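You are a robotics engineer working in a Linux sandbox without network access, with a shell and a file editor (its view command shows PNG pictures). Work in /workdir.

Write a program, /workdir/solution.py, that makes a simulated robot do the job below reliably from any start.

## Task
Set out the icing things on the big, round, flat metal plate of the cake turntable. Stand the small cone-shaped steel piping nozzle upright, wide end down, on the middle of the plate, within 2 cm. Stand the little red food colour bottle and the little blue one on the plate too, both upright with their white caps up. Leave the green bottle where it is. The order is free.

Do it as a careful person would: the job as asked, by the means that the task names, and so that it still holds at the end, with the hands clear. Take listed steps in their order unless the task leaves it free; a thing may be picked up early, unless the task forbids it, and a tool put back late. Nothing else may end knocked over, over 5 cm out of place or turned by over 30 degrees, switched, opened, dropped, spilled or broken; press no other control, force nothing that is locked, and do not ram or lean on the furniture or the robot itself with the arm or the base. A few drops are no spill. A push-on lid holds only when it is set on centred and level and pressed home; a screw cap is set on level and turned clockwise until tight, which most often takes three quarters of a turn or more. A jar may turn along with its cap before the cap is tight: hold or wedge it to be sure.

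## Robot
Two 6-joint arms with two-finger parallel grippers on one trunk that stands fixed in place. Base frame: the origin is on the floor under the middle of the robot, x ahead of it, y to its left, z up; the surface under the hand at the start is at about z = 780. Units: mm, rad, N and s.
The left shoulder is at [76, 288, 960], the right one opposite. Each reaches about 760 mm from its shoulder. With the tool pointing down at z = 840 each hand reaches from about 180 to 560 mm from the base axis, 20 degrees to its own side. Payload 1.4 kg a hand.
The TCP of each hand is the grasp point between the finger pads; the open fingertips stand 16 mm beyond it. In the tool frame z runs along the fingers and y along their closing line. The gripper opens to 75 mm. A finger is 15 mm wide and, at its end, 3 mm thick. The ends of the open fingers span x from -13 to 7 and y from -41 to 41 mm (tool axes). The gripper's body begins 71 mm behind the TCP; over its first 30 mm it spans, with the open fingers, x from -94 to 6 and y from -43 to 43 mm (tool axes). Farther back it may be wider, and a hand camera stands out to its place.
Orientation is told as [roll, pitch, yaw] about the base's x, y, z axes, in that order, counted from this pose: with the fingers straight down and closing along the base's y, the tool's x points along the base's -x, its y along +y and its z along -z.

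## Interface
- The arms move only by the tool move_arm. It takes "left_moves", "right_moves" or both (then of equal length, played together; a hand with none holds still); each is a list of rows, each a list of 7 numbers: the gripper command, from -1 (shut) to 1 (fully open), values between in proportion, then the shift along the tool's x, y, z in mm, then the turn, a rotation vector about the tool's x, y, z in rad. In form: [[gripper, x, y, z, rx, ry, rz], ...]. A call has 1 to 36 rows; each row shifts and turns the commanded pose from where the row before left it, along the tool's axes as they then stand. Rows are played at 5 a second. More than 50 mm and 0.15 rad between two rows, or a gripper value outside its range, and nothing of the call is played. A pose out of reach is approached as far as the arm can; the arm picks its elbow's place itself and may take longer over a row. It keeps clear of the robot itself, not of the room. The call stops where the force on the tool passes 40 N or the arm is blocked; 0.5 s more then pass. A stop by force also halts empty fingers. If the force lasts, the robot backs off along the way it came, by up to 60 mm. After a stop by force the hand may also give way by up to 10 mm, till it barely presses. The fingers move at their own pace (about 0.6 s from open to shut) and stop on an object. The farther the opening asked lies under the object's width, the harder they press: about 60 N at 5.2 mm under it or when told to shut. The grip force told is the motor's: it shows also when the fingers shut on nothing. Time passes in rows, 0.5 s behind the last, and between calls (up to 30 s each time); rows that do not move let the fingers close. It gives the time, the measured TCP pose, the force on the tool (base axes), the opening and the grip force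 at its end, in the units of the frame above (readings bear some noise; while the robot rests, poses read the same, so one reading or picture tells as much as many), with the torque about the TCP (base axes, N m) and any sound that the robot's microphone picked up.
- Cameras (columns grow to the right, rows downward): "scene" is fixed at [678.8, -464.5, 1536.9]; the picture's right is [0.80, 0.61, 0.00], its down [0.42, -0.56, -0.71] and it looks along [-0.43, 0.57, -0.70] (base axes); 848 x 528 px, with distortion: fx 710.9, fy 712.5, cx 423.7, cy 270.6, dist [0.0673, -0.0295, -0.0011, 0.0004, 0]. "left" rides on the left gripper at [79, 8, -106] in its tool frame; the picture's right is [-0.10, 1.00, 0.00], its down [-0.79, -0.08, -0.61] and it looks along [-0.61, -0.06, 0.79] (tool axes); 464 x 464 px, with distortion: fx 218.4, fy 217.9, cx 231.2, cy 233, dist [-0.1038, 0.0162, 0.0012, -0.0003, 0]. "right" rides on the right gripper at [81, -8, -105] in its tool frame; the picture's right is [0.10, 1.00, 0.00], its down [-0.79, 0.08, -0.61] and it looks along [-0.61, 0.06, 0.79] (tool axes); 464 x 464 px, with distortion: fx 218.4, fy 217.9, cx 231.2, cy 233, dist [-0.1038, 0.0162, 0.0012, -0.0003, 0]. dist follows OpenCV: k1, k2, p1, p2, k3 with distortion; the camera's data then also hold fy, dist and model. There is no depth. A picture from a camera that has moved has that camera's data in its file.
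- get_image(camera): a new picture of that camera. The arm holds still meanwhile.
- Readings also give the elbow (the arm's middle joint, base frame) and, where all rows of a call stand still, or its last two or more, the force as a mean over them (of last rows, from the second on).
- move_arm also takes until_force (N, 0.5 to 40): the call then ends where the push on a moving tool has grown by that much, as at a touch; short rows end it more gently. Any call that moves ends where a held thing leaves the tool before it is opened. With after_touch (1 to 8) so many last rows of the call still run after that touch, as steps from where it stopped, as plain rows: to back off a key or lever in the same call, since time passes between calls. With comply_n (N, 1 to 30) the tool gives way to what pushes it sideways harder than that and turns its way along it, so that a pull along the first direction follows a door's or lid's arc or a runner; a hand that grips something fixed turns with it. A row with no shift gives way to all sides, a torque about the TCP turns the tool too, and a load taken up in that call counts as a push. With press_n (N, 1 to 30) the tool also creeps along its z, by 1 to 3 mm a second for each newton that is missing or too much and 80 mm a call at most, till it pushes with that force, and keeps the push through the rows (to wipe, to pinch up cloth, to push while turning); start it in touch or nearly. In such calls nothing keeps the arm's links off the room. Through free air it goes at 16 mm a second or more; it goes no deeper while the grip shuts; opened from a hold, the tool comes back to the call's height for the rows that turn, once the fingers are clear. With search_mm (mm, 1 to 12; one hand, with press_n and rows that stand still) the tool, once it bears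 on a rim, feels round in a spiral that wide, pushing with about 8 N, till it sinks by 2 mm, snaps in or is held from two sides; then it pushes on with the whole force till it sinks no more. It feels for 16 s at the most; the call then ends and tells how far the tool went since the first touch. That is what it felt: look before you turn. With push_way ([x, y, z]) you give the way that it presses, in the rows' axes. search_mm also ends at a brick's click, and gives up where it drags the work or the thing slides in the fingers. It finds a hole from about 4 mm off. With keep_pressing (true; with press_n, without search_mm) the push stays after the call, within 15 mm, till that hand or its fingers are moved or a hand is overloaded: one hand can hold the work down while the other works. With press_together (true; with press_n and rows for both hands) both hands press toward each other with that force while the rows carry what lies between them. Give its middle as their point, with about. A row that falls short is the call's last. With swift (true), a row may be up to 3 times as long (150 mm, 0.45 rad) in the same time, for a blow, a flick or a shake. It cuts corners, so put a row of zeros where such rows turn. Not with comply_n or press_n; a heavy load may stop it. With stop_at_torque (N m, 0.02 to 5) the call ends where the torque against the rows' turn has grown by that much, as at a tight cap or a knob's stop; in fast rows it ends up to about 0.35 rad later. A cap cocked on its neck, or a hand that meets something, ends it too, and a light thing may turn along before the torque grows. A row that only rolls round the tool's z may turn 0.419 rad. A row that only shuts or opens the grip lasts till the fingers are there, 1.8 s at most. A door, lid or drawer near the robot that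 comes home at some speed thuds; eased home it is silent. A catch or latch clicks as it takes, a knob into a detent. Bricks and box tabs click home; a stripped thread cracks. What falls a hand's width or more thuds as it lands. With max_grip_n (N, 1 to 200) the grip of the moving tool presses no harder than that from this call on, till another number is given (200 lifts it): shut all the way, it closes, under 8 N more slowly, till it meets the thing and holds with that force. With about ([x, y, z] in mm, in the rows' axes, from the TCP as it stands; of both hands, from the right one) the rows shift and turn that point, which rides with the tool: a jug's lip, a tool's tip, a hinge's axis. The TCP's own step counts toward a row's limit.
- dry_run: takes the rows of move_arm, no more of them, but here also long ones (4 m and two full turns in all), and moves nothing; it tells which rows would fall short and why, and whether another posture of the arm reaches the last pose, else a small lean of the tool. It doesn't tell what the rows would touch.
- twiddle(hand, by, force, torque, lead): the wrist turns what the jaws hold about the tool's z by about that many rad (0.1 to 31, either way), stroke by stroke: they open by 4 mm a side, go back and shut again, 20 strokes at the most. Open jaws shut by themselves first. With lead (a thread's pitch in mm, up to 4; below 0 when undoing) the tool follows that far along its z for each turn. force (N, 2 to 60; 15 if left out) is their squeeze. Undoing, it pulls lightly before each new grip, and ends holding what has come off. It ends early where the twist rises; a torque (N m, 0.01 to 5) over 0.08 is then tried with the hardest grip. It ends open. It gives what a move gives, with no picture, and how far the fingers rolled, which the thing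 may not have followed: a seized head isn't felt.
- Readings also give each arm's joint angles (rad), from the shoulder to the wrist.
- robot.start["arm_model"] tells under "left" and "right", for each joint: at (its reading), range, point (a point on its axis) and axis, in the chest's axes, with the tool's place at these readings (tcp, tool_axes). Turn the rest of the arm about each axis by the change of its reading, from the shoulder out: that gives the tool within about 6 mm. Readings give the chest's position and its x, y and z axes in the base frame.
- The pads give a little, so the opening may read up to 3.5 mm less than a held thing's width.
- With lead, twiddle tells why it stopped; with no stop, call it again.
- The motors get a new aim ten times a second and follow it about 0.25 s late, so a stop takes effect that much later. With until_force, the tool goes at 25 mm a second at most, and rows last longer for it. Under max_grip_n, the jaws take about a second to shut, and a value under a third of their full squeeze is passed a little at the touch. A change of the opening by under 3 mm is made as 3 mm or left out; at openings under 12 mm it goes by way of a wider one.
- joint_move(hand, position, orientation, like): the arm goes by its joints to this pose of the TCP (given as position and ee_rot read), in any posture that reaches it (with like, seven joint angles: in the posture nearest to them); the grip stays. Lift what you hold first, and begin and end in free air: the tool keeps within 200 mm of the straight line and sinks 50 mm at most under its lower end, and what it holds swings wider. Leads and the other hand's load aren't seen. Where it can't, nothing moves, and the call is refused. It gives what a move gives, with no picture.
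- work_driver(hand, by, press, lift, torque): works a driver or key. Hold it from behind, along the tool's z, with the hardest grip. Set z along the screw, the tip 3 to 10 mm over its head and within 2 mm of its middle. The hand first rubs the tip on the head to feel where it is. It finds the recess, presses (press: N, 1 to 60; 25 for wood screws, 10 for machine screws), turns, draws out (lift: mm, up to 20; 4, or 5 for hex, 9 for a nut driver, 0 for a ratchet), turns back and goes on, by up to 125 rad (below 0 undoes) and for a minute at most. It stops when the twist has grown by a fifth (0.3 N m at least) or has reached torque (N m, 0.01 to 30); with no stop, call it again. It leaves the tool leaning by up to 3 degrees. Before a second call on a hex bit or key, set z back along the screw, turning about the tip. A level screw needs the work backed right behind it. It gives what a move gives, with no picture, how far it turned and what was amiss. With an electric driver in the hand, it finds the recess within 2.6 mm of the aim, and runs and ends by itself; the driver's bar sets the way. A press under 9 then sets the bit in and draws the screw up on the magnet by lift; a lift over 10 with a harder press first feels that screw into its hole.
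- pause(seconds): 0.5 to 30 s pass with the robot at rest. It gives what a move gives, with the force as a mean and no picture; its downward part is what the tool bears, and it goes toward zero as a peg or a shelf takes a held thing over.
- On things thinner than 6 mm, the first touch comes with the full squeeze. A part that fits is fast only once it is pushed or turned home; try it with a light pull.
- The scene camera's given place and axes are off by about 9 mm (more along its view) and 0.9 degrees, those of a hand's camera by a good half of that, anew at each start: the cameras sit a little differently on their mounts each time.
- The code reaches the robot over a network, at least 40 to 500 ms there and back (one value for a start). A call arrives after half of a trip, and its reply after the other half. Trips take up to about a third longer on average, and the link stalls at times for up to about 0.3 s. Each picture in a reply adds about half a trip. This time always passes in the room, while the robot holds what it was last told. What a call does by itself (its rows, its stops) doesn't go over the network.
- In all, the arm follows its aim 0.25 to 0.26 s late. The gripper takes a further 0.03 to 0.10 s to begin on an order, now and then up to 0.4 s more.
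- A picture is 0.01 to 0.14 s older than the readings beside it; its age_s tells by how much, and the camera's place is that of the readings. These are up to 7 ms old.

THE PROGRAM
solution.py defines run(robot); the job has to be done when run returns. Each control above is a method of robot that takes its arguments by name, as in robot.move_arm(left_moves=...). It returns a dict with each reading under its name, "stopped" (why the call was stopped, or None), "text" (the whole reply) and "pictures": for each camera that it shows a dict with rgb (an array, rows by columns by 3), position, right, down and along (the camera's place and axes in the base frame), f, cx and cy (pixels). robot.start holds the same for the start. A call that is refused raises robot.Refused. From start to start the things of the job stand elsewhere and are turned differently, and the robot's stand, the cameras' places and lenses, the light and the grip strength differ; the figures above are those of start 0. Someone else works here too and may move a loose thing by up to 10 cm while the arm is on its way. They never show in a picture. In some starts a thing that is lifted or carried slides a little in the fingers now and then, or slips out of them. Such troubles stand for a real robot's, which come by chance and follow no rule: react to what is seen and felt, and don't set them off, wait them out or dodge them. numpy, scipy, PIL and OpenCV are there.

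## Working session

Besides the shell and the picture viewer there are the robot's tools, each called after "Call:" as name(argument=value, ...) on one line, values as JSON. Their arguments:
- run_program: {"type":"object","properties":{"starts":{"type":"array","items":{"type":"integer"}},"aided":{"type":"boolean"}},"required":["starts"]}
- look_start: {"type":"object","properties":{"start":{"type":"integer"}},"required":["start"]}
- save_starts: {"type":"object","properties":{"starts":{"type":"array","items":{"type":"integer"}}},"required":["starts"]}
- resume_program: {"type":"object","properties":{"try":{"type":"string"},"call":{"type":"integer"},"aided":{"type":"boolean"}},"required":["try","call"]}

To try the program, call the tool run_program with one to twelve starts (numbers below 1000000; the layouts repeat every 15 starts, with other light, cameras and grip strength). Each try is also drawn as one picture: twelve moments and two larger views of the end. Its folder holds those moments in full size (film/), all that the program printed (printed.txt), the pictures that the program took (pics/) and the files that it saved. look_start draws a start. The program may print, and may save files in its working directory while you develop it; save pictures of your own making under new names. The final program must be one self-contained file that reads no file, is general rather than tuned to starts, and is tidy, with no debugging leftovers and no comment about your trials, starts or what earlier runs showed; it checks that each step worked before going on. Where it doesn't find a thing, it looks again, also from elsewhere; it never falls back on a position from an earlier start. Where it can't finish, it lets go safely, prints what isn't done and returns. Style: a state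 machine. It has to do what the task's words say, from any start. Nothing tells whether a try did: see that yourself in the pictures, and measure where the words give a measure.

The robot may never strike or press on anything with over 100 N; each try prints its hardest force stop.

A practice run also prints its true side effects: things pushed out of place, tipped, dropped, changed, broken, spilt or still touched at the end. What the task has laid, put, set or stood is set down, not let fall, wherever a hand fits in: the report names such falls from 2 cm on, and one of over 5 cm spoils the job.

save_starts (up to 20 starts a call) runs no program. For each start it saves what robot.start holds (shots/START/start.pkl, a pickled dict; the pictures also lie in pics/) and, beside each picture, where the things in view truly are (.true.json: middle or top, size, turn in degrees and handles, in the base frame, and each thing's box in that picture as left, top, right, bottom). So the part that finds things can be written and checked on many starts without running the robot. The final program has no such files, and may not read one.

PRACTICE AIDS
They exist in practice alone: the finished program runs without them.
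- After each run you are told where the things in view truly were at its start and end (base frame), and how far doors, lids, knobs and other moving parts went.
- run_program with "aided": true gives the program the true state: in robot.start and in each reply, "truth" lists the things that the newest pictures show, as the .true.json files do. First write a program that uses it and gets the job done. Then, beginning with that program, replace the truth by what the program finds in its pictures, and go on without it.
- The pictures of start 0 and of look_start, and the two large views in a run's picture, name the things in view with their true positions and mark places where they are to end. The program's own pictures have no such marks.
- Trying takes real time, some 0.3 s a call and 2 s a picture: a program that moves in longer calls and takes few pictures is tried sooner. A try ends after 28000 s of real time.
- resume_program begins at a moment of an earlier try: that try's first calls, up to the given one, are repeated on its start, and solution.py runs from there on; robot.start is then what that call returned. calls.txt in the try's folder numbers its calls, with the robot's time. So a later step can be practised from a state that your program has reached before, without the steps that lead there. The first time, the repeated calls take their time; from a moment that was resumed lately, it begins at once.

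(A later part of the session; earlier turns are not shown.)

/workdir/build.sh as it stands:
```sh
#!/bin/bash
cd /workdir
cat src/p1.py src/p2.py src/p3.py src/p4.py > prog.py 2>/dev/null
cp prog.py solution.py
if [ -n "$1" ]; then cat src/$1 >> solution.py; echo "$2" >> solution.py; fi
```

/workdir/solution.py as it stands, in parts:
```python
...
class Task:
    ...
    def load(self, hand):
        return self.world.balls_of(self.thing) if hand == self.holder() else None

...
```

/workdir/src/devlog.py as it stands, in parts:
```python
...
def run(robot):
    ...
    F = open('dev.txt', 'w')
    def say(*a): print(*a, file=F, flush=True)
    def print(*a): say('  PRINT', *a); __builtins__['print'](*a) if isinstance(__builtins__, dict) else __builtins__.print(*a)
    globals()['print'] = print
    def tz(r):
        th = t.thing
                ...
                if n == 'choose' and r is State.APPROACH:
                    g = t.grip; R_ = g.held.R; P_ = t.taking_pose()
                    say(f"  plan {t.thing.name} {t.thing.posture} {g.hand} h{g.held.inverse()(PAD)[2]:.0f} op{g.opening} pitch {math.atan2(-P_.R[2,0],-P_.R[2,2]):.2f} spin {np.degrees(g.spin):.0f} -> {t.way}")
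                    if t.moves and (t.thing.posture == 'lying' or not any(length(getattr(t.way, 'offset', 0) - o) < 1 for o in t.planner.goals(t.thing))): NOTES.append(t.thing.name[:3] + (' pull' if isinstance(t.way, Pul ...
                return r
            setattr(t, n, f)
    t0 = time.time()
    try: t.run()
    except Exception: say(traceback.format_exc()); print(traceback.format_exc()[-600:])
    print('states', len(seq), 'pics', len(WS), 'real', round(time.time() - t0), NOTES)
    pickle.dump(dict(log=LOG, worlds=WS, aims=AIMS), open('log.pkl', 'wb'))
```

```bash
cd /workdir && sed -n 381,700p src/p2.py
```

```text
    def _slopes(self, view, item, points, x, slots=None):
        """How the pixels of the points move with each number of the filter."""
        if not slots:
            slots = [CAMERA_SLOTS[view.name]] + ([JOINT_SLOTS[view.hand]] if view.hand else [])
            if item is not FINGERS:
                slots.append(PLATE_SLOT if item is TURNTABLE else item.slot)
        pixels = self._pixels(view, item, points, x)
        slopes = np.zeros((len(points), 2, len(x)))
        for index in np.r_[tuple(slots)]:
            nudged = x.copy()
            nudged[index] += 1e-4
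            slopes[..., index] = (self._pixels(view, item, points, nudged) - pixels) / 1e-4
        return slopes

    def _search(self, view, item, x, P):
        """The state, among the likely ones, that lays the item's outline best on edges."""
        outline = self._outline(view, item, x)
        if len(outline.points) < 8:
            return x
        slopes = self._slopes(view, item, outline.points, x)
        root = np.linalg.cholesky(P + 1e-12 * np.eye(len(x)))
        across = np.einsum("nc,nci->ni", outline.normals, slopes) @ root
        _, sizes, modes = np.linalg.svd(across, full_matrices=False)
        sizes = sizes[:4] / math.sqrt(len(across))
        counts = np.minimum(np.round(3 * sizes / 0.9), (16, 16, 5, 2)).astype(int)
        sigmas = grid(*(np.linspace(-3, 3, 2 * n + 1) * (n > 0) for n in counts))
        sigmas = sigmas[length(sigmas) < 3.6]
        changes = sigmas @ (root @ modes[:4].T).T
        pixels = outline.pixels + (changes @ slopes.reshape(-1, len(x)).T).reshape(len(changes), -1, 2)
        scores = (view.agreement(pixels, outline.normals)
                  * (item is FINGERS or view.shows(pixels))).mean(axis=1)
        return x + changes[np.argmax(scores - 0.005 * dot(sigmas, sigmas))]

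    def _fit(self, view, item, prior, P):
        """Lay the item's outline on the picture: an iterated update of the filter."""
        x = self._search(view, item, prior, P)
        for reach in (4, 3, 2, 2):
            outline = self._outline(view, item, x)
            if len(outline.points) < 10:
                return Fit(0, prior, P)
            edges, trust = view.nearest_edges(outline.pixels, outline.normals, reach)
            misses = dot(edges - outline.pixels, outline.normals)
            H = np.einsum("nc,nci->ni", outline.normals, self._slopes(view, item, outline.points, x))
            weights = trust / (1 + (2.5 * misses / reach) ** 2) / (0.5 ** 2 * max(1, len(H) / 20))
            gain = P @ H.T @ np.linalg.inv(H @ P @ H.T + np.diag(1 / (weights + 1e-6)))
            x = prior + gain @ (misses + H @ (x - prior))
        after = P - gain @ H @ P
        return Fit(self._score(view, item, x), x, (after + after.T) / 2)

    def _score(self, view, item, x):
        """How well the picture bears out that the item is where the state has it, up to 1."""
        outline = self._outline(view, item, x)
        if len(outline.points) < 10:
            return 0
        score = view.agreement(outline.pixels, outline.normals).mean()
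        if item is FINGERS or item is TURNTABLE:
            return score
        return score * self._likeness(view, item, x)

    def _likeness(self, view, thing, x):
        """Whether a bottle has its colour, though not on its cap, and the nozzle has none."""
        pose, camera = self._frames(view, thing, x)
        facing = heading(azimuth(pose.inverse()(camera.p)))

        def share(masks, heights, radius):
            points = np.array(heights)[:, None] * UP + radius * facing
            pixels = self._pixels(view, thing, points, x)
            if thing.posture != "held":
                pixels = pixels[view.shows(pixels) & ~self.hidden(thing, pose(points), camera.p)]
            return max(view.sample(mask, pixels).mean() for mask in masks) if len(pixels) else 0

        if thing.colour:
            mask = [view.colours[thing.colour]]
            return (min(1, 1.6 * share(mask, (4, 8, 33, 36, 39, 42), 10))
                    * (1 - share(mask, (60, 64, 68), 0)))
        likeness = 1 - share(view.colours.values(), (6, 12, 18, 24), 0)
        if thing.posture == "lying":
            likeness *= np.clip(0.3 + 1.4 * view.contrast(self._outline(view, thing, x)), 0, 1)
        return likeness

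    # ---- taking in a picture

    def update(self, view):
        """Take in a picture, and tell which things it showed."""
        if view.hand:
            self._update_hand(view)
        self._mask_arms(view)
        seen = set()
        for thing in self.things:
            if thing.posture == "held":
                if thing.hand == view.hand and self._track_held(view, thing):
                    seen.add(thing)
                self._mask_held(view, thing)
        self._update_plate(view)
        if not self.plate_known:
            return seen
        seen |= {thing for thing in self.resting() if self._track(view, thing)}
        for thing in self.things:
            if thing not in seen and thing.posture != "held":
                missed = self._should_show(view, thing)
                if self._find(view, thing, anywhere=missed or not thing.sightings):
                    seen.add(thing)
                elif missed:
                    self.doubt(thing)
        for thing in seen:
            thing.sightings += 1
        self._update_unseen(view)
        return seen

    def _update_unseen(self, view):
        camera, spots = self.camera(view, self.x)[0], self.plate + SEARCH_OFFSETS
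        ahead = camera.inverse()(spots)
        self.unseen[(ahead[:, 2] > 0.7 * length(ahead)) & (length(ahead) < SEEING_RANGE - 50)
                    & view.shows(view.project(ahead)) & ~self.hidden(None, spots, camera.p)] *= 0.15

    def _update_hand(self, view):
        """The joints' errors change with the posture; the fingers tell how the camera sits."""
        hand, slot = view.hand, JOINT_SLOTS[view.hand]
        travel = min(length(view.q - self.last_q[hand]), 1.5)
        self.P[slot, slot] += np.diag(np.square(JOINT_DRIFT)) * (0.1 + travel)
        self.last_q[hand] = view.q
        if self.finger_fits[hand] < 3 and view.gap > 70:
            fit = self._fit(view, FINGERS, self.x, self.P)
            if fit.score > 0.5:
                self._accept(fit)
                self.finger_fits[hand] += 1

    def _mask_arms(self, view):
        camera, _ = self.camera(view, self.x)
        for hand in SIDES:
            gap = view.reading[hand + "_finger_gap"]
            if hand == view.hand:
                for part in hand_parts(gap):
                    corners = np.int32(np.rint(self._pixels(view, FINGERS, part, self.x)))
                    cv2.fillConvexPoly(view.free, cv2.convexHull(corners), 0)
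                continue
            view.mask_balls(camera, *arm_balls(hand, self.joints(hand, view.reading), gap), margin=8)
        view.free = cv2.erode(view.free, np.ones((5, 5), np.uint8))

    def _mask_held(self, view, thing):
        tool = tool_pose(thing.hand, self.joints(thing.hand, view.reading))
        view.mask_balls(self.camera(view, self.x)[0], *thing.shape.balls_at(tool @ self.pose_of(thing)), margin=4)

    def _update_plate(self, view):
        fit = self._fit(view, TURNTABLE, self.x, self.P) if self.plate_known else self._find_plate(view)
        if fit.score > 0.5:
            self._accept(fit)
            self.plate_known = True

    def _take(self, fit, least):
        if fit.score > least:
            self._accept(fit)
        return fit.score > least

    def _track(self, view, thing):
        """Look for a thing where it is thought to be."""
        return (self._outline(view, thing, self.x).share > 0.4
                and self._take(self._fit(view, thing, self.x, self.P), TRACK_SCORE))

    def _track_held(self, view, thing):
        """Look for a held thing where it sat, and then ever further from there."""
        best = self._fit(view, thing, self.x, self.P)
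        for looseness in (1, 2.5):
            if looseness == 1 or best.score < 0.5:
                slid = self._fit(view, thing, self.x, self._loosened(thing, looseness))
                best = slid if slid.score > best.score + 0.12 else best
        return self._take(best, TRACK_SCORE)

    def _loosened(self, thing, looseness=1):
        """The filter's spread if a held thing has slid, or has swung round the pads."""
        pose = self.pose_of(thing)
        along, arm = pose.R[:, 2], pose.p - PAD
        ways = np.array([(6 * along[0], 6 * along[2], 0), (1.5 * along[2], -1.5 * along[0], 0),
                         (0.15 * arm[2], -0.15 * arm[0], 0.15)])
        P = self.P.copy()
        P[thing.slot, thing.slot] += looseness ** 2 * ways.T @ ways
        return P

    def _should_show(self, view, thing):
        """Whether a picture must have shown a thing, if it is where it is thought to be."""
        if thing.posture is None or not view.hand:
            return False
        pose, camera = self._frames(view, thing, self.x)
        return length(pose.p - camera.p) < 380 and self._outline(view, thing, self.x).share > 0.75

    def _find(self, view, thing, anywhere):
        """Look for a thing all over a picture, or as far as someone may have moved it."""
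        before, place = (thing.posture, thing.floor), self.x[thing.slot][:2]
        postures = ("standing", "lying") if thing.may_lie and anywhere else ("standing",)
        best, least = None, FIND_SCORE if anywhere else FIND_SCORE + 0.15
        for thing.posture, thing.floor in itertools.product(postures, (TABLE_Z, PLATE_Z)):
            finder = self._find_lying if thing.posture == "lying" else self._find_standing
            for fit in finder(view, thing):
                moved = length(fit.x[thing.slot][:2] - place)
                if (fit.score > least and (anywhere or 15 < moved < FARTHEST_MOVE)
                        and self._is_credible(view, thing, fit.x)):
                    best, least = (thing.posture, thing.floor, fit), fit.score
        thing.posture, thing.floor = best[:2] if best else before
        if best:
            thing.sightings = 0
            self._accept(best[2])
        return bool(best)

    def _is_credible(self, view, thing, x):
        """Whether enough of a thing shows, and it doesn't lie within something else."""
        centres, radii = thing.shape.balls_at(self.pose_of(thing, x))
        for other in self.resting():
            if other is not thing and other.sightings > 1:
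                if np.min(cdist(self.balls_of(other)[0], centres) - radii) < 5:
                    return False
        least = 0.88 if thing.posture == "lying" and not thing.colour else 0.5
        return (self.may_rest_at(centres.mean(axis=0), thing.floor)
                and self._outline(view, thing, x).share > least)

    def _find_plate(self, view):
        camera, _ = self.camera(view, self.x)
        spots = grid(*(np.arange(low + 100, high - 100, 4) for low, high in zip(*WORK_AREA)), (PLATE_Z,))
        rim = spots[:, None] + PLATE_RADIUS * ring(40)
        pixels = view.project(camera.inverse()(rim))
        way = np.roll(pixels, 1, axis=1) - np.roll(pixels, -1, axis=1)
        normals = way[..., ::-1] * (1, -1) / (length(way)[..., None] + 1e-9)
        scores = (view.agreement(pixels, normals) * view.shows(pixels)).mean(axis=1)
        fits = []
        for _ in range(3):
            spot = spots[scores.argmax()]
            scores[length(spots - spot) < 40] = -1
            fit = self._fit(view, TURNTABLE, *self._with(PLATE_SLOT, spot[:2], (20, 20)))
            if self._outline(view, TURNTABLE, fit.x).share > 0.4:
                fits.append(fit)
        return max(fits, key=lambda fit: fit.score, default=Fit(0, self.x, self.P))

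    def _blobs(self, view, thing):
        """Pixels that may show a thing, the likeliest first: a bottle's colour,
        the dark hole of the standing nozzle, the steel of the lying one."""
        if thing.colour:
            mask = cv2.morphologyEx(np.uint8(view.colours[thing.colour]) * view.free,
                                    cv2.MORPH_CLOSE, np.ones((3, 3), np.uint8))
            _, _, stats, middles = cv2.connectedComponentsWithStats(mask)
            areas = stats[1:, cv2.CC_STAT_AREA]
            return middles[1:][np.argsort(-areas)][:np.sum(areas > 15)]
        if thing.posture == "standing":
            kernel = cv2.getStructuringElement(cv2.MORPH_ELLIPSE, (11, 11))
            odd, blur = cv2.morphologyEx(view.light, cv2.MORPH_BLACKHAT, kernel), 1
        else:
            ground = np.log(cv2.medianBlur(np.uint8(view.rgb), 45) + np.float32(20))
            odd, blur = np.minimum(colour_distance(view.log, ground), 0.5), 3
        odd = cv2.GaussianBlur(odd, (0, 0), blur) * view.free
        peaks = (odd == cv2.dilate(odd, np.ones((4 * blur + 3,) * 2))) & (odd > 0.15)
        rows, columns = np.nonzero(peaks)
        return np.c_[columns, rows][np.argsort(-odd[rows, columns])]

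    def may_rest_at(self, spot, floor):
        radius = length(spot[:2] - self.x[PLATE_SLOT])
        if floor == PLATE_Z:
            return radius < PLATE_RADIUS
        return (FOOT_RADIUS < radius < 480 and np.all(spot[:2] > WORK_AREA[0])
                and np.all(spot[:2] < WORK_AREA[1]))

    def _spots(self, view, thing, height):
        """Where the blobs lie if they are this high over the floor, and how far off that is."""
        camera, blobs = self.camera(view, self.x)[0], self._blobs(view, thing)
        if not len(blobs) or camera.p[2] < thing.floor + height:
            return []
        rays = view.rays(blobs) @ camera.R.T
        rays = rays[rays[:, 2] < -0.05]
        spots = camera.p + rays * (thing.floor + height - camera.p[2]) / rays[:, 2:]
        return [(spot[:2], length(spot - camera.p))
                for spot in spots if self.may_rest_at(spot, thing.floor)]

    def _find_standing(self, view, thing):
        height, spread = (28, 10) if thing.colour else (thing.shape.height, 3)
        for spot, distance in self._spots(view, thing, height)[:25]:
            spreads = np.array([spread, spread, 1]) * max(1, distance / 900)
            fit = self._fit(view, thing, *self._with(thing.slot, (*spot, 0), spreads))
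            if not thing.colour:
                fit.score *= min(1, 0.4 + self._hole_contrast(view, fit.x))
            yield fit

    def _find_lying(self, view, thing):
        """Try all azimuths on a grid round each blob, and fit the best of these."""
        farthest, most = (1500, 3) if thing.colour else (SEEING_RANGE, 30)
        spots = [spot for spot, distance in self._spots(view, thing, 12) if distance < farthest]
        shifts = grid(*[np.arange(-21, 22, 2.5)] * 2)
        guesses, x = [], self.x.copy()
        for spot, angle in itertools.product(spots[:most], np.arange(24) * np.pi / 12):
            x[thing.slot] = (*(spot - 20 * heading(angle)[:2]), angle)
            outline = self._outline(view, thing, x)
            if outline.share > (0.4 if thing.colour else 0.7):
                slopes = self._slopes(view, thing, outline.points, x, [thing.slot])
                pixels = outline.pixels + np.einsum(
                    "nci,si->snc", slopes[..., thing.slot][..., :2], shifts)
                scores = (view.agreement(pixels, outline.normals) * view.shows(pixels)).mean(axis=1)
                x[thing.slot][:2] += shifts[scores.argmax()]
                guesses.append((scores.max() * self._likeness(view, thing, x), *x[thing.slot]))
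        for _, *guess in sorted(guesses, reverse=True)[:6]:
            yield self._fit(view, thing, *self._with(thing.slot, guess, (3, 3, 0.12)))

    def _hole_contrast(self, view, x):
        """How much darker the standing nozzle's open tip is than its wall."""
        tip = 0.9 * ring(8) + (NOZZLE.height - 0.5) * UP
        wall = np.array([24, 28, 32])[:, None] * UP
        tip, wall = (view.sample(view.light, self._pixels(view, self.nozzle, points, x))
                     for points in (tip, wall))
        return np.median(wall) - tip.min()
```

```bash
cd /workdir && cat src/p3.py
```

```text
# ---------------------------------------------------------------- clearance

BEAM_LOW, BEAM_HIGH = np.array([-200.0, -430.0, 700.0]), np.array([170.0, 430.0, 862.0])
WANTED_SLACK = np.array([0.1, 0.1, 0.25, 0.1, 0.1, 0.1])
OVER_THINGS_Z = TABLE_Z + BOTTLE.height
# The grips themselves keep the fingertips off the floor, so these count as standing higher.
TIP_ALLOWANCE = 12.0 * np.r_[np.zeros(9 + len(BODY_RADII)), np.tile(FINGER_SKIN[:, 2] > -10, 2)]


def parked(hand):
    """The joint angles at which an arm waits, out of the other's way and facing the work."""
    side = SIDES[hand]
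    return joint_angles(hand, Pose((280, 400 * side, 1010), tool_axes(-0.6 * side, 0.35)))


def robot_balls(hand):
    """Groups of balls that cover this arm's own base, and the other arm as it is parked."""
    other = OTHER_HAND[hand]
    centres, radii = arm_balls(other, parked(other), FULL_GAP)
    bases = [arm_base(side) - depth * UP for side in SIDES for depth in (0, 30, 60, 90)]
    return [(bases, np.full(8, 66.0)),
            (np.r_[np.linspace(arm_base(other), centres[0], 5), centres[:9]], np.full(14, 52.0)),
            (tool_pose(other, parked(other))([(-20, 0, -70)]), [130.0])]


def box_distance(*beyond):
    """Signed distance to a box, from how far points lie beyond its faces along each axis."""
    beyond = np.stack(beyond, axis=-1)
    return length(np.maximum(beyond, 0)) + np.minimum(beyond.max(axis=-1), 0)


def between(hand, a, b, shift, turn):
    """Joint angles on the straight way from a to b, with the tool's steps about this small."""
    poses = [tool_pose(hand, q) for q in np.linspace(a, b, 5)]
    count = 4 * max(max(length(p.p - n.p) / shift, length(p.turn_to(n)) / turn)
                    for p, n in zip(poses, poses[1:]))
    return list(np.linspace(a, b, max(1, math.ceil(count)) + 1)[1:])


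class Room:
    """What an arm has to keep clear of: table, turntable, robot and resting things."""

    def __init__(self, world, hand, without=None, extra=()):
        self.hand, self.plate, self.errors = hand, world.plate, world.joint_errors(hand)
        self.shunned = world.shunned
        things = [world.balls_of(thing) for thing in world.resting() if thing is not without]
        balls = [*robot_balls(hand), *things, *extra]
        self.centres, self.radii = (np.concatenate(part) for part in zip(*balls))
        self.groups = np.cumsum([0] + [len(radii) for _, radii in balls[:-1]])

    def clearances(self, centres, radii, table=TABLE_Z, allowance=0):
        """How far these balls keep from the table, the plate, its foot, and each other obstacle."""
        out, z = length(centres[:, :2] - self.plate[:2]), centres[:, 2] + allowance
        discs = [box_distance(out - radius, np.maximum(low - z, z - high))
                 for radius, low, high in TURNTABLE_DISCS]
        beam = box_distance(*np.maximum(BEAM_LOW - centres, centres - BEAM_HIGH).T)
        fixed = np.array([z - table, discs[0], np.min(discs[1:], axis=0), beam]) - radii
        apart = np.min(cdist(self.centres, centres) - radii, axis=1) - self.radii
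        return np.r_[fixed.min(axis=1), np.minimum.reduceat(apart, self.groups)]

    def arm_clearances(self, q, gap, load=None, table=TABLE_Z):
        """The same for the arm, with a load of balls in tool axes."""
        centres, radii = arm_balls(self.hand, q, gap)
        if load:
            centres = np.r_[centres, tool_pose(self.hand, q)(load[0])]
            radii = np.r_[radii, load[1]]
        return self.clearances(centres, radii, table)

    def slack(self, q):
        """How far each joint is from the end of its range; the elbow's ends at full stretch."""
        return np.minimum(q - self.errors - JOINT_LOW, JOINT_HIGH - q + self.errors)

    def reach(self, pose, slack):
        """The joint angles for a tool pose, or None where they would leave less slack."""
        q = joint_angles(self.hand, pose)
        return None if q is None or self.slack(q).min() < slack else q

    def cost(self, pose, gap, least=4):
        """How awkward and how tight it is to have the tool at this pose."""
        q = self.reach(pose, 0.05 if least else 0.01)
        if q is None:
            return math.inf
        clearances = self.clearances(*arm_balls(self.hand, q, gap), allowance=TIP_ALLOWANCE)
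        if clearances.min() < least:
            return math.inf
        tightness = np.exp(-clearances / 7)
        return (3 * tightness[0] + 10 * tightness[1:].sum()
                + 3 * np.exp(-self.slack(q) / WANTED_SLACK).sum()
                + 0.15 * q[5] ** 2 + 0.5 * (q[4] - math.pi / 2) ** 2
                + 6 * sum(pose.distance(shunned) < 20 for shunned in self.shunned))

    def way_in_cost(self, pose, opening):
        """Of coming up to a pose with open fingers, or of leaving it."""
        worst = 0
        for way in (0, STAND_OFF / 2, STAND_OFF):
            if worst < math.inf:
                worst = max(worst, self.cost(pose.backed_off(way), opening))
        return worst

    def moved(self, q, shift):
        """Joint angles with the tool shifted; it leans outward where the arm is at its end."""
        pose, swing = tool_pose(self.hand, q), rot_z(-SIDES[self.hand] * q[0])
        for lean in np.arange(0, 0.8, 0.04):
            moved = self.reach(Pose(pose.p + shift, swing @ rot_y(-lean) @ swing.T @ pose.R), 0.02)
            if moved is not None:
                return moved
        return None

    def ladder(self, q, gap, load):
        """Joint angles that lead up step by step, and round the plate's rim if it is in the way."""
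        rungs, clearances = [q], self.arm_clearances(q, gap, load)
        while len(rungs) < 18:
            out = heading(azimuth(tool_pose(self.hand, rungs[-1]).p - self.plate))
            shifts = 15 * UP, 8 * UP + 10 * out, 10 * out
            for margin, shift in itertools.product((14, 9, 5), shifts):
                rung = self.moved(rungs[-1], shift)
                if rung is not None:
                    there = self.arm_clearances(rung, gap, load)
                    if np.all(there > np.minimum(margin, clearances - 0.5)):
                        break
            else:
                break
            rungs.append(rung)
            clearances = there
        return rungs

    def levelled(self, way):
        """The same way with the tool turned so that its load doesn't swing over, or None."""
        poses, levelled = [tool_pose(self.hand, q) for q in way], way[:1]
        ups = np.linspace(UP @ poses[0].R, UP @ poses[-1].R, len(way))
        for pose, up in zip(poses[1:], ups[1:]):
            turn = Rotation.align_vectors([UP], [pose.R @ up])[0].as_matrix()
            q = self.reach(Pose(pose.p, turn @ pose.R), 0.01)
            if q is None or length(q - levelled[-1]) > 0.4:
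                return None
            levelled.append(q)
        return levelled

    def route(self, start, goal, gap, load=None):
        """Two lists of joint angles to go through: up and across above all things, then down."""
        def is_clear(q):
            return self.arm_clearances(q, gap, load, table=OVER_THINGS_Z).min() > margin

        up, down = self.ladder(start, gap, load), self.ladder(goal, gap, load)
        step = 18 if load else 26
        for margin, detour in itertools.product((24, 12), ([], [parked(self.hand)])):
            ends = [[k for k, q in enumerate(rungs) if is_clear(q)][::2] for rungs in (up, down)]
            for i, j in sorted(itertools.product(*ends), key=sum):
                vias = [up[i], *detour, down[j]]
                plain = vias[:1] + [q for a, b in zip(vias, vias[1:])
                                    for q in between(self.hand, a, b, step, 0.09)]
                for across in (load and self.levelled(plain), plain):
                    if across and all(map(is_clear, across)):
                        return (up[:i] + across)[1:], down[:j][::-1]
        return None


# ---------------------------------------------------------------- planning

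PITCHES = np.arange(-0.8, 1.21, 0.1)
LYING_PITCHES = (-0.6, -0.52, -0.44, -0.34, 0.55, 0.65, 0.73, 0.8)
YAWS = np.arange(60) * 2 * np.pi / 60
STAND_OFF = 45.0                        # from where the hand comes in along its fingers
OVER_PLACE = 20.0                       # from where a thing is lowered
OVER_FLOOR = 3.0                        # of the fingertips at a lying thing, before they touch down
BOTTLE_RING = 68.0
SIGHT = np.array([-0.42, 0.0, 0.91])    # past the fingers, from the camera, in tool axes


@dataclass
class Grip:
    hand: str
    held: Pose          # of the thing's base, in tool axes
    width: float
    opening: float
    spin: float = 0.0   # of the hand round the thing's axis, when it takes it

    def tool_at(self, pose):
        """The tool's pose for taking a thing that has this pose."""
        return pose @ Pose((0, 0, 0), rot_z(self.spin)) @ self.held.inverse()


@dataclass
class Place:
    offset: np.ndarray  # from the middle of the plate's top
    yaw: float


@dataclass
class Pull:
    """Of a lying thing along its floor: first the shift, then the turn about its middle."""
    shift: np.ndarray
    turn: float

    def poses(self, start, middle):
        """The tool's poses on the way."""
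        shifted = start.shifted(self.shift)
        pivot = Pose(middle + self.shift)
        turns = np.linspace(0, self.turn, 2 + int(abs(self.turn) / 0.15))[1:]
        return start.steps_to(shifted, 15, 1) + [
            pivot @ Pose((0, 0, 0), rot_z(turn)) @ pivot.inverse() @ shifted for turn in turns]


def lying_hold(shape, height, yaw, pitch):
    """A lying thing's pose in the axes of a tool that has come down on it at this height."""
    axes = tool_axes(yaw, pitch)
    corners = TIP_CORNERS @ axes.T
    place = (height, 0, OVER_FLOOR) - np.r_[corners.mean(axis=0)[:2], corners[:, 2].min()]
    return Pose(place, axes).inverse() @ shape.lying_pose(np.zeros(3), 0)


class Planner:
    def __init__(self, world):
        self.world = world
        self.table_from = math.inf      # the least x at which the table is known to be

    def taking_pose(self, thing, grip):
        return grip.tool_at(self.world.pose_of(thing))

    def setting_pose(self, place, held):
        return Pose(self.world.plate + place.offset, rot_z(place.yaw)) @ held.inverse()

    def first_lift(self, thing):
        """How far a thing may be lifted straight up."""
        centres, radii = self.world.balls_of(thing)
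        near_rim = length(centres[:, :2] - self.world.plate[:2]) < PLATE_RADIUS + radii + 6
        if thing.floor == PLATE_Z or not near_rim.any():
            return 14
        return min(14, (PLATE_UNDERSIDE_Z - np.max((centres[:, 2] + radii)[near_rim])) * 0.6)

    def note_table(self):
        """The table reaches at least as near as the foot and the things that stand on it."""
        standing = [self.world.pose_of(thing).p[0] for thing in self.world.resting()
                    if thing.posture == "standing" and thing.sightings > 1]
        self.table_from = min(self.table_from, self.world.plate[0] - FOOT_RADIUS, *standing)

    def goals(self, thing):
        """Where a thing may end, from the middle of the plate's top."""
        return [np.zeros(3)] if thing is self.world.nozzle else BOTTLE_RING * ring(12)

    def stopovers(self, thing):
        """Where else a thing may be stood to be taken anew: near the rim, or on the table."""
        plate, spots = self.world.plate, 210 * ring(12) + (TABLE_Z - PLATE_Z) * UP
        spots = np.r_[96 * ring(12), spots[(spots[:, 0] > self.table_from - plate[0])
                                           & (spots[:, 0] < 50)]]
        if thing.posture != "standing":
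            return spots
        return spots[length(plate + spots - self.world.pose_of(thing).p) > 40]

    def best_move(self, thing, offsets):
        """The cost, the grip and the place with which a thing is best brought to one of these."""
        best = math.inf, None, None
        takings = [self._best_taking(thing, *hold) for hold in self._holds(thing)]
        for taking, grip in sorted(takings, key=lambda option: option[0]):
            if taking + 2 >= best[0]:
                break
            setting, place = self.best_place(thing, grip, offsets, best[0] - taking)
            if place and self._has_routes(thing, grip, place):
                best = taking + setting, grip, place
        return best

    def best_place(self, thing, grip, offsets, bound=math.inf):
        """The cost and the place, among these, where a thing in this grip is best stood down."""
        best, emptied = (bound, None), Room(self.world, grip.hand, without=thing)
        for offset in offsets:
            stood = thing.shape.balls_at(Pose(self.world.plate + offset))
            apart = emptied.clearances(*stood)[3:].min()
            if apart < 25:
                continue
            room = Room(self.world, grip.hand, without=thing, extra=[stood])
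            for yaw in YAWS[::2]:
                pose = self.setting_pose(Place(offset, yaw), grip.held)
                if 20 / apart + room.cost(pose, grip.opening) < best[0]:
                    cost = 20 / apart + max(room.way_in_cost(pose, grip.opening),
                                            emptied.cost(pose.shifted(OVER_PLACE * UP), grip.width))
                    if cost < best[0]:
                        best = cost, Place(offset, yaw)
        return best

    @staticmethod
    def _holds(thing):
        """The ways in which a thing may sit in a hand: how little each is liked, the grip,
        and the openings and spins that it may be taken with."""
        shape = thing.shape
        if thing.posture == "standing":
            for hand, (height, dislike, openings), pitch in itertools.product(
                    SIDES, shape.grips, PITCHES):
                axes = tool_axes(0, pitch)
                held = Pose(height * UP - axes @ PAD, axes).inverse()
                grip = Grip(hand, held, shape.width_at(height - PAD[2]), openings[0])
                yield dislike + (pitch - 0.35) ** 2, grip, openings, YAWS
            return
        openings = shape.grips[0][2]
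        for hand, height, pitch in itertools.product(SIDES, shape.lying_grips, LYING_PITCHES):
            spin = math.pi * (pitch > 0)    # so that the fingers point at the base
            held = lying_hold(shape, height, spin, pitch) @ Pose((0, 0, 0), rot_z(spin))
            yield 0, Grip(hand, held, shape.width_at(height - 5), openings[0], spin), openings, [spin]

    def _best_taking(self, thing, dislike, hold, openings, spins):
        """The cost and the grip with which a thing is best taken into this hold."""
        best, room = (math.inf, None), Room(self.world, hold.hand)
        for opening in openings:
            for spin in spins:
                grip = replace(hold, opening=opening, spin=spin)
                pose = self.taking_pose(thing, grip)
                if room.cost(pose, opening) < best[0]:
                    cost = room.way_in_cost(pose, opening) + 4 * self._unseen(thing, pose)
                    if cost < best[0]:
                        best = cost, grip
            if best[0] < 4:
                break
        return best[0] + dislike, best[1]

    def _unseen(self, thing, pose):
        """The share of a thing that is hidden from a hand that comes up to this pose."""
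        camera = pose.backed_off(STAND_OFF / 2)(CAMERA_PLACE)
        return self.world.hidden(thing, self.world.balls_of(thing)[0], camera).mean()

    def _can_come_up(self, thing, grip):
        before = joint_angles(grip.hand, self.taking_pose(thing, grip).backed_off(STAND_OFF))
        return Room(self.world, grip.hand).route(parked(grip.hand), before, grip.opening)

    def _has_routes(self, thing, grip, place):
        lifted, over = (joint_angles(grip.hand, pose) for pose in (
            self.taking_pose(thing, grip).shifted(self.first_lift(thing) * UP),
            self.setting_pose(place, grip.held).shifted(OVER_PLACE * UP)))
        return (lifted is not None and self._can_come_up(thing, grip)
                and Room(self.world, grip.hand, without=thing).route(
                    lifted, over, grip.width, thing.shape.balls_at(grip.held)))

    def best_pull(self, thing):
        """The grip and the pull that bring a lying thing to where it can be stood up."""
        middle, (centres, radii) = self.world.middle_of(thing), self.world.balls_of(thing)
        options = [(taking + pulling, grip, pull) for (taking, grip), (pulling, pull)
                   in itertools.product(self._straddles(thing)[:24], self._pulls(thing))]
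        for _, grip, pull in sorted(options, key=lambda option: option[0]):
            room, start = Room(self.world, grip.hand, without=thing), self.taking_pose(thing, grip)
            load = start.inverse()(centres)
            least = np.minimum(room.clearances(centres, radii)[2:] - 1, 10)
            poses = pull.poses(start, middle)
            if (room.way_in_cost(poses[-1], grip.opening) < 20
                    and all(room.cost(pose, 30) < math.inf
                            and np.all(room.clearances(pose(load), radii)[2:] > least)
                            for pose in poses)
                    and self._can_come_up(thing, grip)):
                return grip, pull
        return None, None

    def _straddles(self, thing):
        """Grips that get a lying thing between the fingers, also askew, the best first."""
        options = []
        for hand in SIDES:
            room = Room(self.world, hand)
            for share, yaw, pitch, opening in grid((0.2, 0.35, 0.5, 0.65, 0.85), YAWS[::2],
                                                   (-0.6, -0.45, -0.2, 0.1, 0.4, 0.6, 0.8),
                                                   (40, 56, 75)):
                held = lying_hold(thing.shape, share * thing.shape.height, yaw, pitch)
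                grip = Grip(hand, held, 0, opening)
                pose = self.taking_pose(thing, grip)
                cost = room.way_in_cost(pose, opening)
                if cost < math.inf:
                    cost += 5 * abs(math.sin(yaw)) + 3 * abs(share - 0.4)
                    options.append((cost + 2 * self._unseen(thing, pose), grip))
        return sorted(options, key=lambda option: option[0])

    def _pulls(self, thing):
        """Pulls into the open, with how well the thing can be stood up after each, the best first."""
        rooms = {hand: Room(self.world, hand, without=thing) for hand in SIDES}
        settings = [(self.best_place(thing, grip, self.stopovers(thing))[0], grip)
                    for _, grip, _, _ in self._holds(thing)]
        middle, options = self.world.middle_of(thing), []
        for shift in np.r_[[(0, 0, 0)], 45 * ring(8), 90 * ring(12), 140 * ring(16), 190 * ring(16)]:
            off_centre = length((middle + shift - self.world.plate)[:2])
            if (off_centre > 70 if thing.floor == PLATE_Z else off_centre < 175
                    or middle[0] + shift[0] < min(middle[0], self.table_from)):
                continue
            for turn in np.arange(-6, 7) * np.pi / 6:
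                pull = Pull(shift, turn)
                pose = pull.poses(self.world.pose_of(thing), middle)[-1]
                cost = min((setting + rooms[grip.hand].way_in_cost(grip.tool_at(pose), grip.opening)
                            for setting, grip in settings if setting < 30), default=math.inf)
                if length(shift) > 50 or cost < 30 and (turn or shift.any()):
                    options.append((min(cost, 30) + length(shift) / 60 + abs(turn), pull))
        return sorted(options, key=lambda option: option[0])

    def viewpoints(self, target, thing):
        """Hands and joint angles for a clear look at a thing at this point, the best first."""
        options = []
        for hand in SIDES:
            room = Room(self.world, hand)
            for yaw, pitch, distance in grid(YAWS[::4], (-0.2, 0.1, 0.4, 0.7), (230, 290, 370)):
                axes = tool_axes(yaw, pitch)
                pose = Pose(target - axes @ (CAMERA_PLACE + distance * SIGHT), axes)
                cost, offset = room.cost(pose, FULL_GAP, least=30), pose.p - self.world.plate
                if cost == math.inf or offset[0] > 150 or length(offset[:2]) > 380:
                    continue
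                q, around = joint_angles(hand, pose), target + 15 * ring(6)
                if room.arm_clearances(q, FULL_GAP, table=OVER_THINGS_Z).min() > 30:
                    hidden = self.world.hidden(thing, around, pose(CAMERA_PLACE)).mean()
                    if hidden < 0.6:
                        cost += 10 * hidden + distance / 200 + (pitch - 0.3) ** 2
                        options.append((cost, hand, q))
        return sorted(options, key=lambda option: option[0])
```

```bash
cd /workdir && python3 - <<'E'
s=open('src/devlog.py').read()
s=s.replace("""    def say(*a): print(*a, file=F, flush=True)
    def print(*a): say('  PRINT', *a); __builtins__['print'](*a) if isinstance(__builtins__, dict) else __builtins__.print(*a)
    globals()['print'] = print
""","""    import builtins
    def say(*a): F.write(' '.join(map(str, a)) + '\\n'); F.flush()
    def _print(*a): say('  PRINT', *a); builtins.print(*a)
    globals()['print'] = _print
""")
s=s.replace("except Exception: say(traceback.format_exc()); print(traceback.format_exc()[-600:])","except Exception: say(traceback.format_exc()); builtins.print(traceback.format_exc()[-300:])")
s=s.replace("    print('states', len(seq)","    builtins.print('states', len(seq)")
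open('src/devlog.py','w').write(s)
E
./build.sh devlog.py "DROPS=1; DROP_SHARE=dict(p=1,r=.5,b=.5)"
ls; ls shots | head -30; ls runs; cat t_plan.py | head -40
```

```text
base.py
build.sh
calib.pkl
calib0.py
calib1.py
col0.py
crops.py
dev.py
fing0.py
fing1.py
over.py
pics
prog.py
replay.py
resid.py
runs
sheet.py
shots
show.py
solution.py
src
src_v1
start0
t_aims.py
t_creep.py
t_dry.py
t_lie.py
t_lie2.py
t_lieplan.py
t_plan.py
t_plan2.py
t_vis0.py
v
vis0.py
0
1
10
11
12
13
14
15
16
17
18
19
2
3
4
5
6
7
8
9
002_start1
003_start13
003_start2
003_start3
004_start15
004_start16
004_start19
004_start21
004_start22
004_start24
004_start26
004_start29
005_start3
006_start3
006_start7
007_start3
007_start8
008_start3
009_start3
009_start5
010_start0
010_start1
010_start14
010_start4
011_start11
011_start5
011_start6
011_start9
012_start0
013_start30
013_start34
013_start42
import sys,time,pickle
from t_vis0 import *
st=pickle.load(open('shots/0/start.pkl','rb'))
def make(L,shift=(0,0)):
    w=World(st); w.plate_known=True; w.x[PLATE_SLOT]=L['plate']+shift
    for th,k in zip(w.things,('red','blue','green','nozzle')):
        w.put(th,Pose(np.r_[L[k]+shift,TABLE_Z]),TABLE_Z); th.sightings=3
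    return w
def desc(w,pl,th,g,p):
    pose=pl.taking_pose(th,g); pitch=math.atan2(g.held.R[0,2],g.held.R[2,2])%(2*math.pi)-math.pi
    if isinstance(p,Pull): return f'{th.name[:3]} PULL {g.hand[0]} op{g.opening:.0f} {p.shift[:2].round()} {np.degrees(p.turn):.0f}'
    r=Room(w,g.hand); q=joint_angles(g.hand,pose); cl=r.arm_clearances(q,g.opening)
    return f'{th.name[:3]} {g.hand[0]} h{g.held.inverse()(PAD)[2]:.0f} op{g.opening} p{pitch:.1f} clr{cl[1:].min():.0f} u{pl._unseen(th,pose):.1f}'+('' if any(length(p.offset-o)<1 for o in pl.goals(th)) else f' RELAY{p.offset.round()}')
def solve(w,most=8):
    t=Task.__new__(Task); t.world=w; t.planner=pl=Planner(w); t.wanted=[w.nozzle,w.red,w.blue]; t.moves=0; t.checked=True; out=[]
    while len(out)<most and t.choose() is State.APPROACH:
        th=t.thing; out.append(desc(w,pl,th,t.grip,t.way)); t.checked=True
        if isinstance(t.way,Pull):
            P=t.way.poses(w.pose_of(th),w.middle_of(th))[-1]; w.x[th.slot]=(*P.p[:2],azimuth(P.R[:,2]))
        else: w.put(th,Pose(w.plate+t.way.offset),PLATE_Z+t.way.offset[2])
    return out,all(map(t.in_place,t.wanted))
if __name__=='__main__':
  shift=np.array([float(sys.argv[1]),0])
  for s in map(int,sys.argv[2:]):
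    t0=time.time(); out,ok=solve(make(LAY[s],shift)); print(s,'ok' if ok else 'FAIL',f'{time.time()-t0:.0f}s',' | '.join(out),flush=True)
```

```bash
cd /workdir && cat > smoke.py <<'E'
import pickle,sys,os,time
src=open('solution.py').read(); G={'__name__':'sol'}; exec(compile(src,'solution.py','exec'),G)
import numpy as np
from scipy.spatial.transform import Rotation
st=pickle.load(open(f'shots/{sys.argv[1]}/start.pkl','rb'))
class Fake:
    class Refused(Exception): pass
    start=st
    def __init__(s): s.r={k:v for k,v in st.items() if k!='pictures'}; s.r['stopped']=None; s.n=0
    def get_image(s,camera): return dict(s.r,pictures={camera:st['pictures'][camera]})
    def move_arm(s,left_moves=None,right_moves=None,**k):
        s.n+=1
        h='left' if left_moves else 'right'; rows=left_moves or right_moves; r=dict(s.r)
        P=G['tool_pose'](h,G['read_joints'](r,h))
        for g,x,y,z,a,b,c in rows:
            assert np.linalg.norm([x,y,z])<50 and np.linalg.norm([a,b,c])<.15,(x,y,z,a,b,c)
            P=P@G['Pose']((x,y,z),Rotation.from_rotvec([a,b,c]).as_matrix())
        q=G['joint_angles'](h,P)
        if q is not None: r[h+'_joint angles']=list(np.insert(q,2,0)); r[h+'_position']=list(P.p)
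        r[h+'_finger_gap']=max(16,(g+1)*37.5); s.r=r; return r
os.chdir('/tmp'); G['run'](Fake())
E
timeout 500 python3 smoke.py 0; head -c 3000 /tmp/dev.txt
```

```text
GRASP: missed the red bottle
GRASP: missed the red bottle
GRASP: missed the blue bottle
GRASP: missed the blue bottle
GRASP: missed the blue bottle
GRASP: missed the red bottle
GRASP: missed the red bottle
GRASP: missed the blue bottle
GRASP: missed the red bottle
GRASP: missed the red bottle
GRASP: missed the red bottle
not done: the piping nozzle hasn't been stood in its place
not done: the red bottle hasn't been stood in its place
not done: the blue bottle hasn't been stood in its place
states 251 pics 260 real 185 ['DEVDROP pip']
  #0 LOOK scene 0.9s [0.88, 0.69, 0.76] plate[488.8 100.6] | red+1 st [333.  -55.9   0. ] | blu+1 st [571.8 -23.5   0. ] | gre-0 None  | pip-0 None 
  #0 LOOK left 0.5s [0.98, 0.9, 0.7, 0.66] plate[485.6  99.2] | red+2 st [330.2 -58.    0. ] | gre-0 None  | pip+1 st [329.3 169.7   0. ]
  #0 LOOK right 0.5s [0.96, 0.79, 0.88] plate[485.2 100.2] | blu+2 st [568.4 -23.4   0. ] | gre-0 None 
SURVEY 
  #1 t0 r rows11 g1.00  pos[ 279.7 -396.1 1008.2] F[-0.6  0.3  0.4] gap75.0 gf0.1    
       miss [-3.2  1.6 -0.3] lag [-0.  0. -0.  0.  0. -0.]
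  #2 t0 l rows8 g1.00  pos[308.1 177.6 896.5] F[-0.3 -0.4 -0.1] gap75.0 gf0.1    
       miss [-0.6  1.8 -3.7] lag [ 0. -0. -0.  0.  0.  0.]
  #3 LOOK left 0.1s [0.97, 0.9, 0.7, 0.78] plate[486.6  99.4] | red+3 st [330.5 -56.9   0. ] | gre-0 None  | pip+2 st [330.6 170.7   0. ]
SURVEY 
CHOOSE 
  plan piping nozzle standing left h16 op50 pitch 0.80 spin 312 -> Place(offset=array([0., 0., 0.]), yaw=np.float64(5.8643062867009474))
APPROACH piping nozzle
  #4 t0 l rows11 g1.00  pos[307.4 192.2 909.3] F[-0.3 -0.4 -0.1] gap75.0 gf0.1    
       miss [-0.3  0.3 -0.1] lag [-0. -0. -0.  0. -0. -0.]
  #5 LOOK left 0.1s [0.97, 0.91, 0.7, 0.78] plate[490.7  95.9] | red+4 st [334.9 -60.6   0. ] | gre-0 None  | pip+3 st [334.5 166.8   0. ]
  #6 t0 l rows7 g0.33  pos[302.9 190.8 827.8] F[-0.3 -0.4 -0.1] gap50.0 gf0.1    
       miss [-2.8  0.3 -3.4] lag [-0. -0.  0.  0.  0. -0.]
ALIGN piping nozzle
  #7 t0 l rows1 g0.33  pos[308.4 190.3 834.6] F[-0.3 -0.4 -0.1] gap50.0 gf0.1    
       miss [ 2.7 -0.2  3.5] lag [ 0.  0.  0. -0.  0.  0.]
  #8 t0 l rows1 g0.33  pos[302.9 190.8 827.8] F[-0.3 -0.4 -0.1] gap50.0 gf0.1    
       miss [-2.8  0.2 -3.4] lag [-0. -0.  0.  0.  0. -0.]
  #9 t0 l rows1 g0.33  pos[308.4 190.3 834.6] F[-0.3 -0.4 -0.1] gap50.0 gf0.1    
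       miss [ 2.7 -0.2  3.5] lag [-0. -0.  0.  0.  0.  0.]
  #10 t0 l rows1 g0.33  pos[302.9 190.8 827.8] F[-0.3 -0.4 -0.1] gap50.0 gf0.1    
       miss [-2.8  0.2 -3.4] lag [-0. -0.  0.  0.  0. -0.]
  #11 t0 l rows1 g0.33  pos[308.4 190.3 834.6] F[-0.3 -0.4 -0.1] gap50.0 gf0.1    
       miss [ 2.7 -0.2  3.5] lag [-0. -0.  0.  0.  0.  0.]
  #12 t0 l rows1 g0.33  pos[302.9 190.8 827.8] F[-0.3 -0.4 -0.1] gap50.0 gf0.1    
       miss [-2.8  0.2 -3.4] lag [-0. -0.  0.  0.  0.  0.]
  #13 LOOK left 0.1s [0.93, 0.71, 0.78] plate[489.7  95.4] | red+5 st [334.9 -62.    0. ] | gre-0 None  | pip+4 st [333.3 165.2   0. ]
  #14 t0 l rows4 g0.33  pos[322.  174.2 815.7] F[-0.3 -0.4 -0.1] gap50.0 gf0.1    
       miss [ 3.2 -1.3  0.8] lag [-0. -0.  0.  0.  0.  0.]
  #15 t0 l rows1 g0.33  pos[315.6 176.8 814. ] F[-0.3 -0.4 -0.1] gap50.0 gf0.1    
       miss [-3.3  1.2 -0.8] lag [ 0. -0.  0.  0.  0.  0.]
  #16 t0 l rows1 g0.33  pos[322.  174.2 815.7] F[-0.3 -0.4 -0.1] gap50.0 gf0.1    
       miss [ 3.2 -1.3  0.8] lag [-0. -0.  0.  0.  0.  0.]
  #17 t0 l rows1 g0.33  pos[315.6 176.8 814. ] F[-0.3 -0.4 -0.1] gap50.0 gf0.1    
       miss [-3.3  1.2 -0.8] lag [ 0. -0.  0.  0.  0.  0.]
  #18 t
```

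Call:
run_program(starts=[30,34,42], aided=true)

```text
start 30: the program ran to its end; ended at 152 s after 90 calls; force stops 0; side effects: none; picture: runs/014_start30/film.png
truly, at the start (base frame, mm): piping nozzle middle [332.0, 170.0, 801.0], turned -122.0 degrees; cake turntable plate top top [488.0, 100.0, 874.0], turned 90.0 degrees; food colour bottle middle [334.0, -56.0, 817.0], turned 160.0 degrees; food colour bottle middle [571.0, -23.0, 817.0], turned 172.0 degrees; oil dish middle [420.0, -460.0, 798.0], turned 90.0 degrees; cake turntable plate middle [488.0, 100.0, 868.0], turned to -0.0 degrees (shut 0.0, open 360.0); small baking tin middle [640.0, -460.0, 787.0], turned 90.0 degrees; food colour bottle middle [668.0, -140.0, 817.0], turned 90.0 degrees; cake turntable middle [488.0, 100.0, 820.0], turned -90.0 degrees; pastry brush middle [800.0, -300.0, 785.0], turned 90.0 degrees
truly, at the end (base frame, mm): piping nozzle middle [492.0, 96.0, 895.0], turned -86.0 degrees; cake turntable plate top top [488.0, 100.0, 874.0], turned 89.0 degrees; food colour bottle middle [431.0, 136.0, 911.0], turned 178.0 degrees; food colour bottle middle [453.0, 46.0, 911.0], turned -170.0 degrees; oil dish middle [420.0, -460.0, 798.0], turned 90.0 degrees; dumpling wrapper press middle [545.0, 500.0, 808.0], turned -90.0 degrees; cake turntable plate middle [488.0, 100.0, 868.0], turned to -0.7 degrees (shut 0.0, open 360.0); cake turntable middle [488.0, 100.0, 820.0], turned -90.0 degrees; small baking tin middle [640.0, -460.0, 787.0], turned 90.0 degrees
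truly, parts that move: cake turntable plate turns from 0 (shut) to 360 (open) degrees: -0 at the start, -0.7 to 0.6 on the way, -0.7 at the end; table drawer eight slides from 0 (shut) to 270 (open) mm: 0 at the start, 0 to 0 on the way, 0 at the end; table drawer seven slides from 0 (shut) to 270 (open) mm: 0 at the start, 0 to 0 on the way, 0 at the end; table drawer nine slides from 0 (shut) to 270 (open) mm: 0 at the start, 0 to 0 on the way, 0 at the end; dumpling wrapper press lever turns from 0 (shut) to 100 (open) degrees: 100 at the start, 100 to 100 on the way, 100 at the end
the piping nozzle has slipped out of the fingers
states 39 pics 26 real 487 ['DEVDROP pip']

start 34: the program ran to its end; ended at 446 s after 322 calls; force stops 0; side effects: piping nozzle tipped; food colour tipped; food colour tipped; food colour was dropped, not set down; food colour was dropped, not set down; food colour bottle was let fall 11 cm into its place; picture: runs/014_start34/film.png
truly, at the start (base frame, mm): piping nozzle middle [333.0, 144.0, 801.0], turned -73.0 degrees; cake turntable plate top top [470.0, 232.0, 874.0], turned 90.0 degrees; food colour bottle middle [342.0, 216.0, 817.0], turned 110.0 degrees; food colour bottle middle [554.0, -6.0, 817.0], turned -51.0 degrees; oil dish middle [370.0, -410.0, 798.0], turned 90.0 degrees; small baking tin middle [590.0, -410.0, 787.0], turned 90.0 degrees; cake turntable plate middle [470.0, 232.0, 868.0], turned to -0.0 degrees (shut 0.0, open 360.0); cake turntable middle [470.0, 232.0, 820.0], turned -90.0 degrees; pastry brush middle [750.0, -250.0, 785.0], turned 90.0 degrees; food colour bottle middle [650.0, -8.0, 817.0], turned 90.0 degrees; dumpling wrapper press middle [495.0, 550.0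, 808.0], turned -90.0 degrees
truly, at the end (base frame, mm): piping nozzle middle [455.0, 175.0, 881.0], turned -44.0 degrees; cake turntable plate top top [470.0, 232.0, 874.0], turned 74.0 degrees; food colour bottle middle [275.0, 272.0, 793.0], turned -143.0 degrees; food colour bottle middle [602.0, 117.0, 793.0], turned -85.0 degrees; oil dish middle [370.0, -410.0, 798.0], turned 90.0 degrees; cake turntable plate middle [470.0, 232.0, 868.0], turned to -15.9 degrees (shut 0.0, open 360.0); cake turntable middle [470.0, 232.0, 820.0], turned -90.0 degrees; dumpling wrapper press middle [495.0, 550.0, 808.0], turned -90.0 degrees; small baking tin middle [590.0, -410.0, 787.0], turned 90.0 degrees; dumpling wrapper press lever middle [641.0, 550.0, 948.0], turned to 100.0 degrees (shut 0.0, open 100.0)
truly, parts that move: cake turntable plate turns from 0 (shut) to 360 (open) degrees: -0 at the start, -21.4 to 3.3 on the way, -15.9 at the end; dumpling wrapper press lever turns from 0 (shut) to 100 (open) degrees: 100 at the start, 100 to 100 on the way, 100 at the end; rice cake extruder crank turns from 0 (shut) to 360 (open) degrees: 0 at the start, 0 to 0 on the way, 0 at the end; table drawer eight slides from 0 (shut) to 270 (open) mm: 0 at the start, 0 to 0 on the way, 0 at the end
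the piping nozzle has slipped out of the fingers
the red bottle has slipped out of the fingers
the blue bottle has slipped out of the fingers
not done: the piping nozzle hasn't been stood in its place
not done: the red bottle hasn't been stood in its place
not done: the blue bottle hasn't been stood in its place
states 115 pics 121 real 1856 ['DEVDROP pip', 'DEVDROP red', 'DEVDROP blu', 'pip pull', 'pip pull', 'pip pull', 'pip pull', 'pip lying', 'pip lying', 'pip lying', 'pip lying', 'pip lying', 'pip lying', 'pip lying', 'pip lying', 'pip lying', 'pip lying', 'pip lying', 'pip lying']

start 42: the program ran to its end; ended at 188 s after 107 calls; force stops 0; side effects: none; picture: runs/014_start42/film.png
truly, at the start (base frame, mm): piping nozzle middle [333.0, 158.0, 801.0], turned 36.0 degrees; cake turntable plate top top [483.0, 150.0, 874.0], turned 90.0 degrees; food colour bottle middle [387.0, -31.0, 817.0], turned -146.0 degrees; food colour bottle middle [464.0, -58.0, 817.0], turned -63.0 degrees; oil dish middle [420.0, -410.0, 798.0], turned 90.0 degrees; cake turntable plate middle [483.0, 150.0, 868.0], turned to -0.0 degrees (shut 0.0, open 360.0); small baking tin middle [640.0, -410.0, 787.0], turned 90.0 degrees; cake turntable middle [483.0, 150.0, 820.0], turned -90.0 degrees; food colour bottle middle [663.0, -90.0, 817.0], turned 90.0 degrees
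truly, at the end (base frame, mm): piping nozzle middle [483.0, 151.0, 895.0], turned 63.0 degrees; cake turntable plate top top [483.0, 150.0, 874.0], turned 93.0 degrees; food colour bottle middle [452.0, 90.0, 911.0], turned -21.0 degrees; food colour bottle middle [431.0, 182.0, 911.0], turned -81.0 degrees; oil dish middle [420.0, -410.0, 798.0], turned 90.0 degrees; cake turntable plate middle [483.0, 150.0, 868.0], turned to 2.6 degrees (shut 0.0, open 360.0); dumpling wrapper press middle [545.0, 550.0, 808.0], turned -90.0 degrees; cake turntable middle [483.0, 150.0, 820.0], turned -90.0 degrees; small baking tin middle [640.0, -410.0, 787.0], turned 90.0 degrees; dumpling wrapper press lever middle [691.0, 550.0, 948.0], turned to 100.0 degrees (shut 0.0, open 100.0)
truly, parts that move: cake turntable plate turns from 0 (shut) to 360 (open) degrees: -0 at the start, -0.1 to 3.9 on the way, 2.6 at the end; dumpling wrapper press lever turns from 0 (shut) to 100 (open) degrees: 100 at the start, 100 to 100 on the way, 100 at the end
the piping nozzle has slipped out of the fingers
the red bottle has slipped out of the fingers
states 45 pics 30 real 633 ['DEVDROP pip', 'DEVDROP red', 'red lying']
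```

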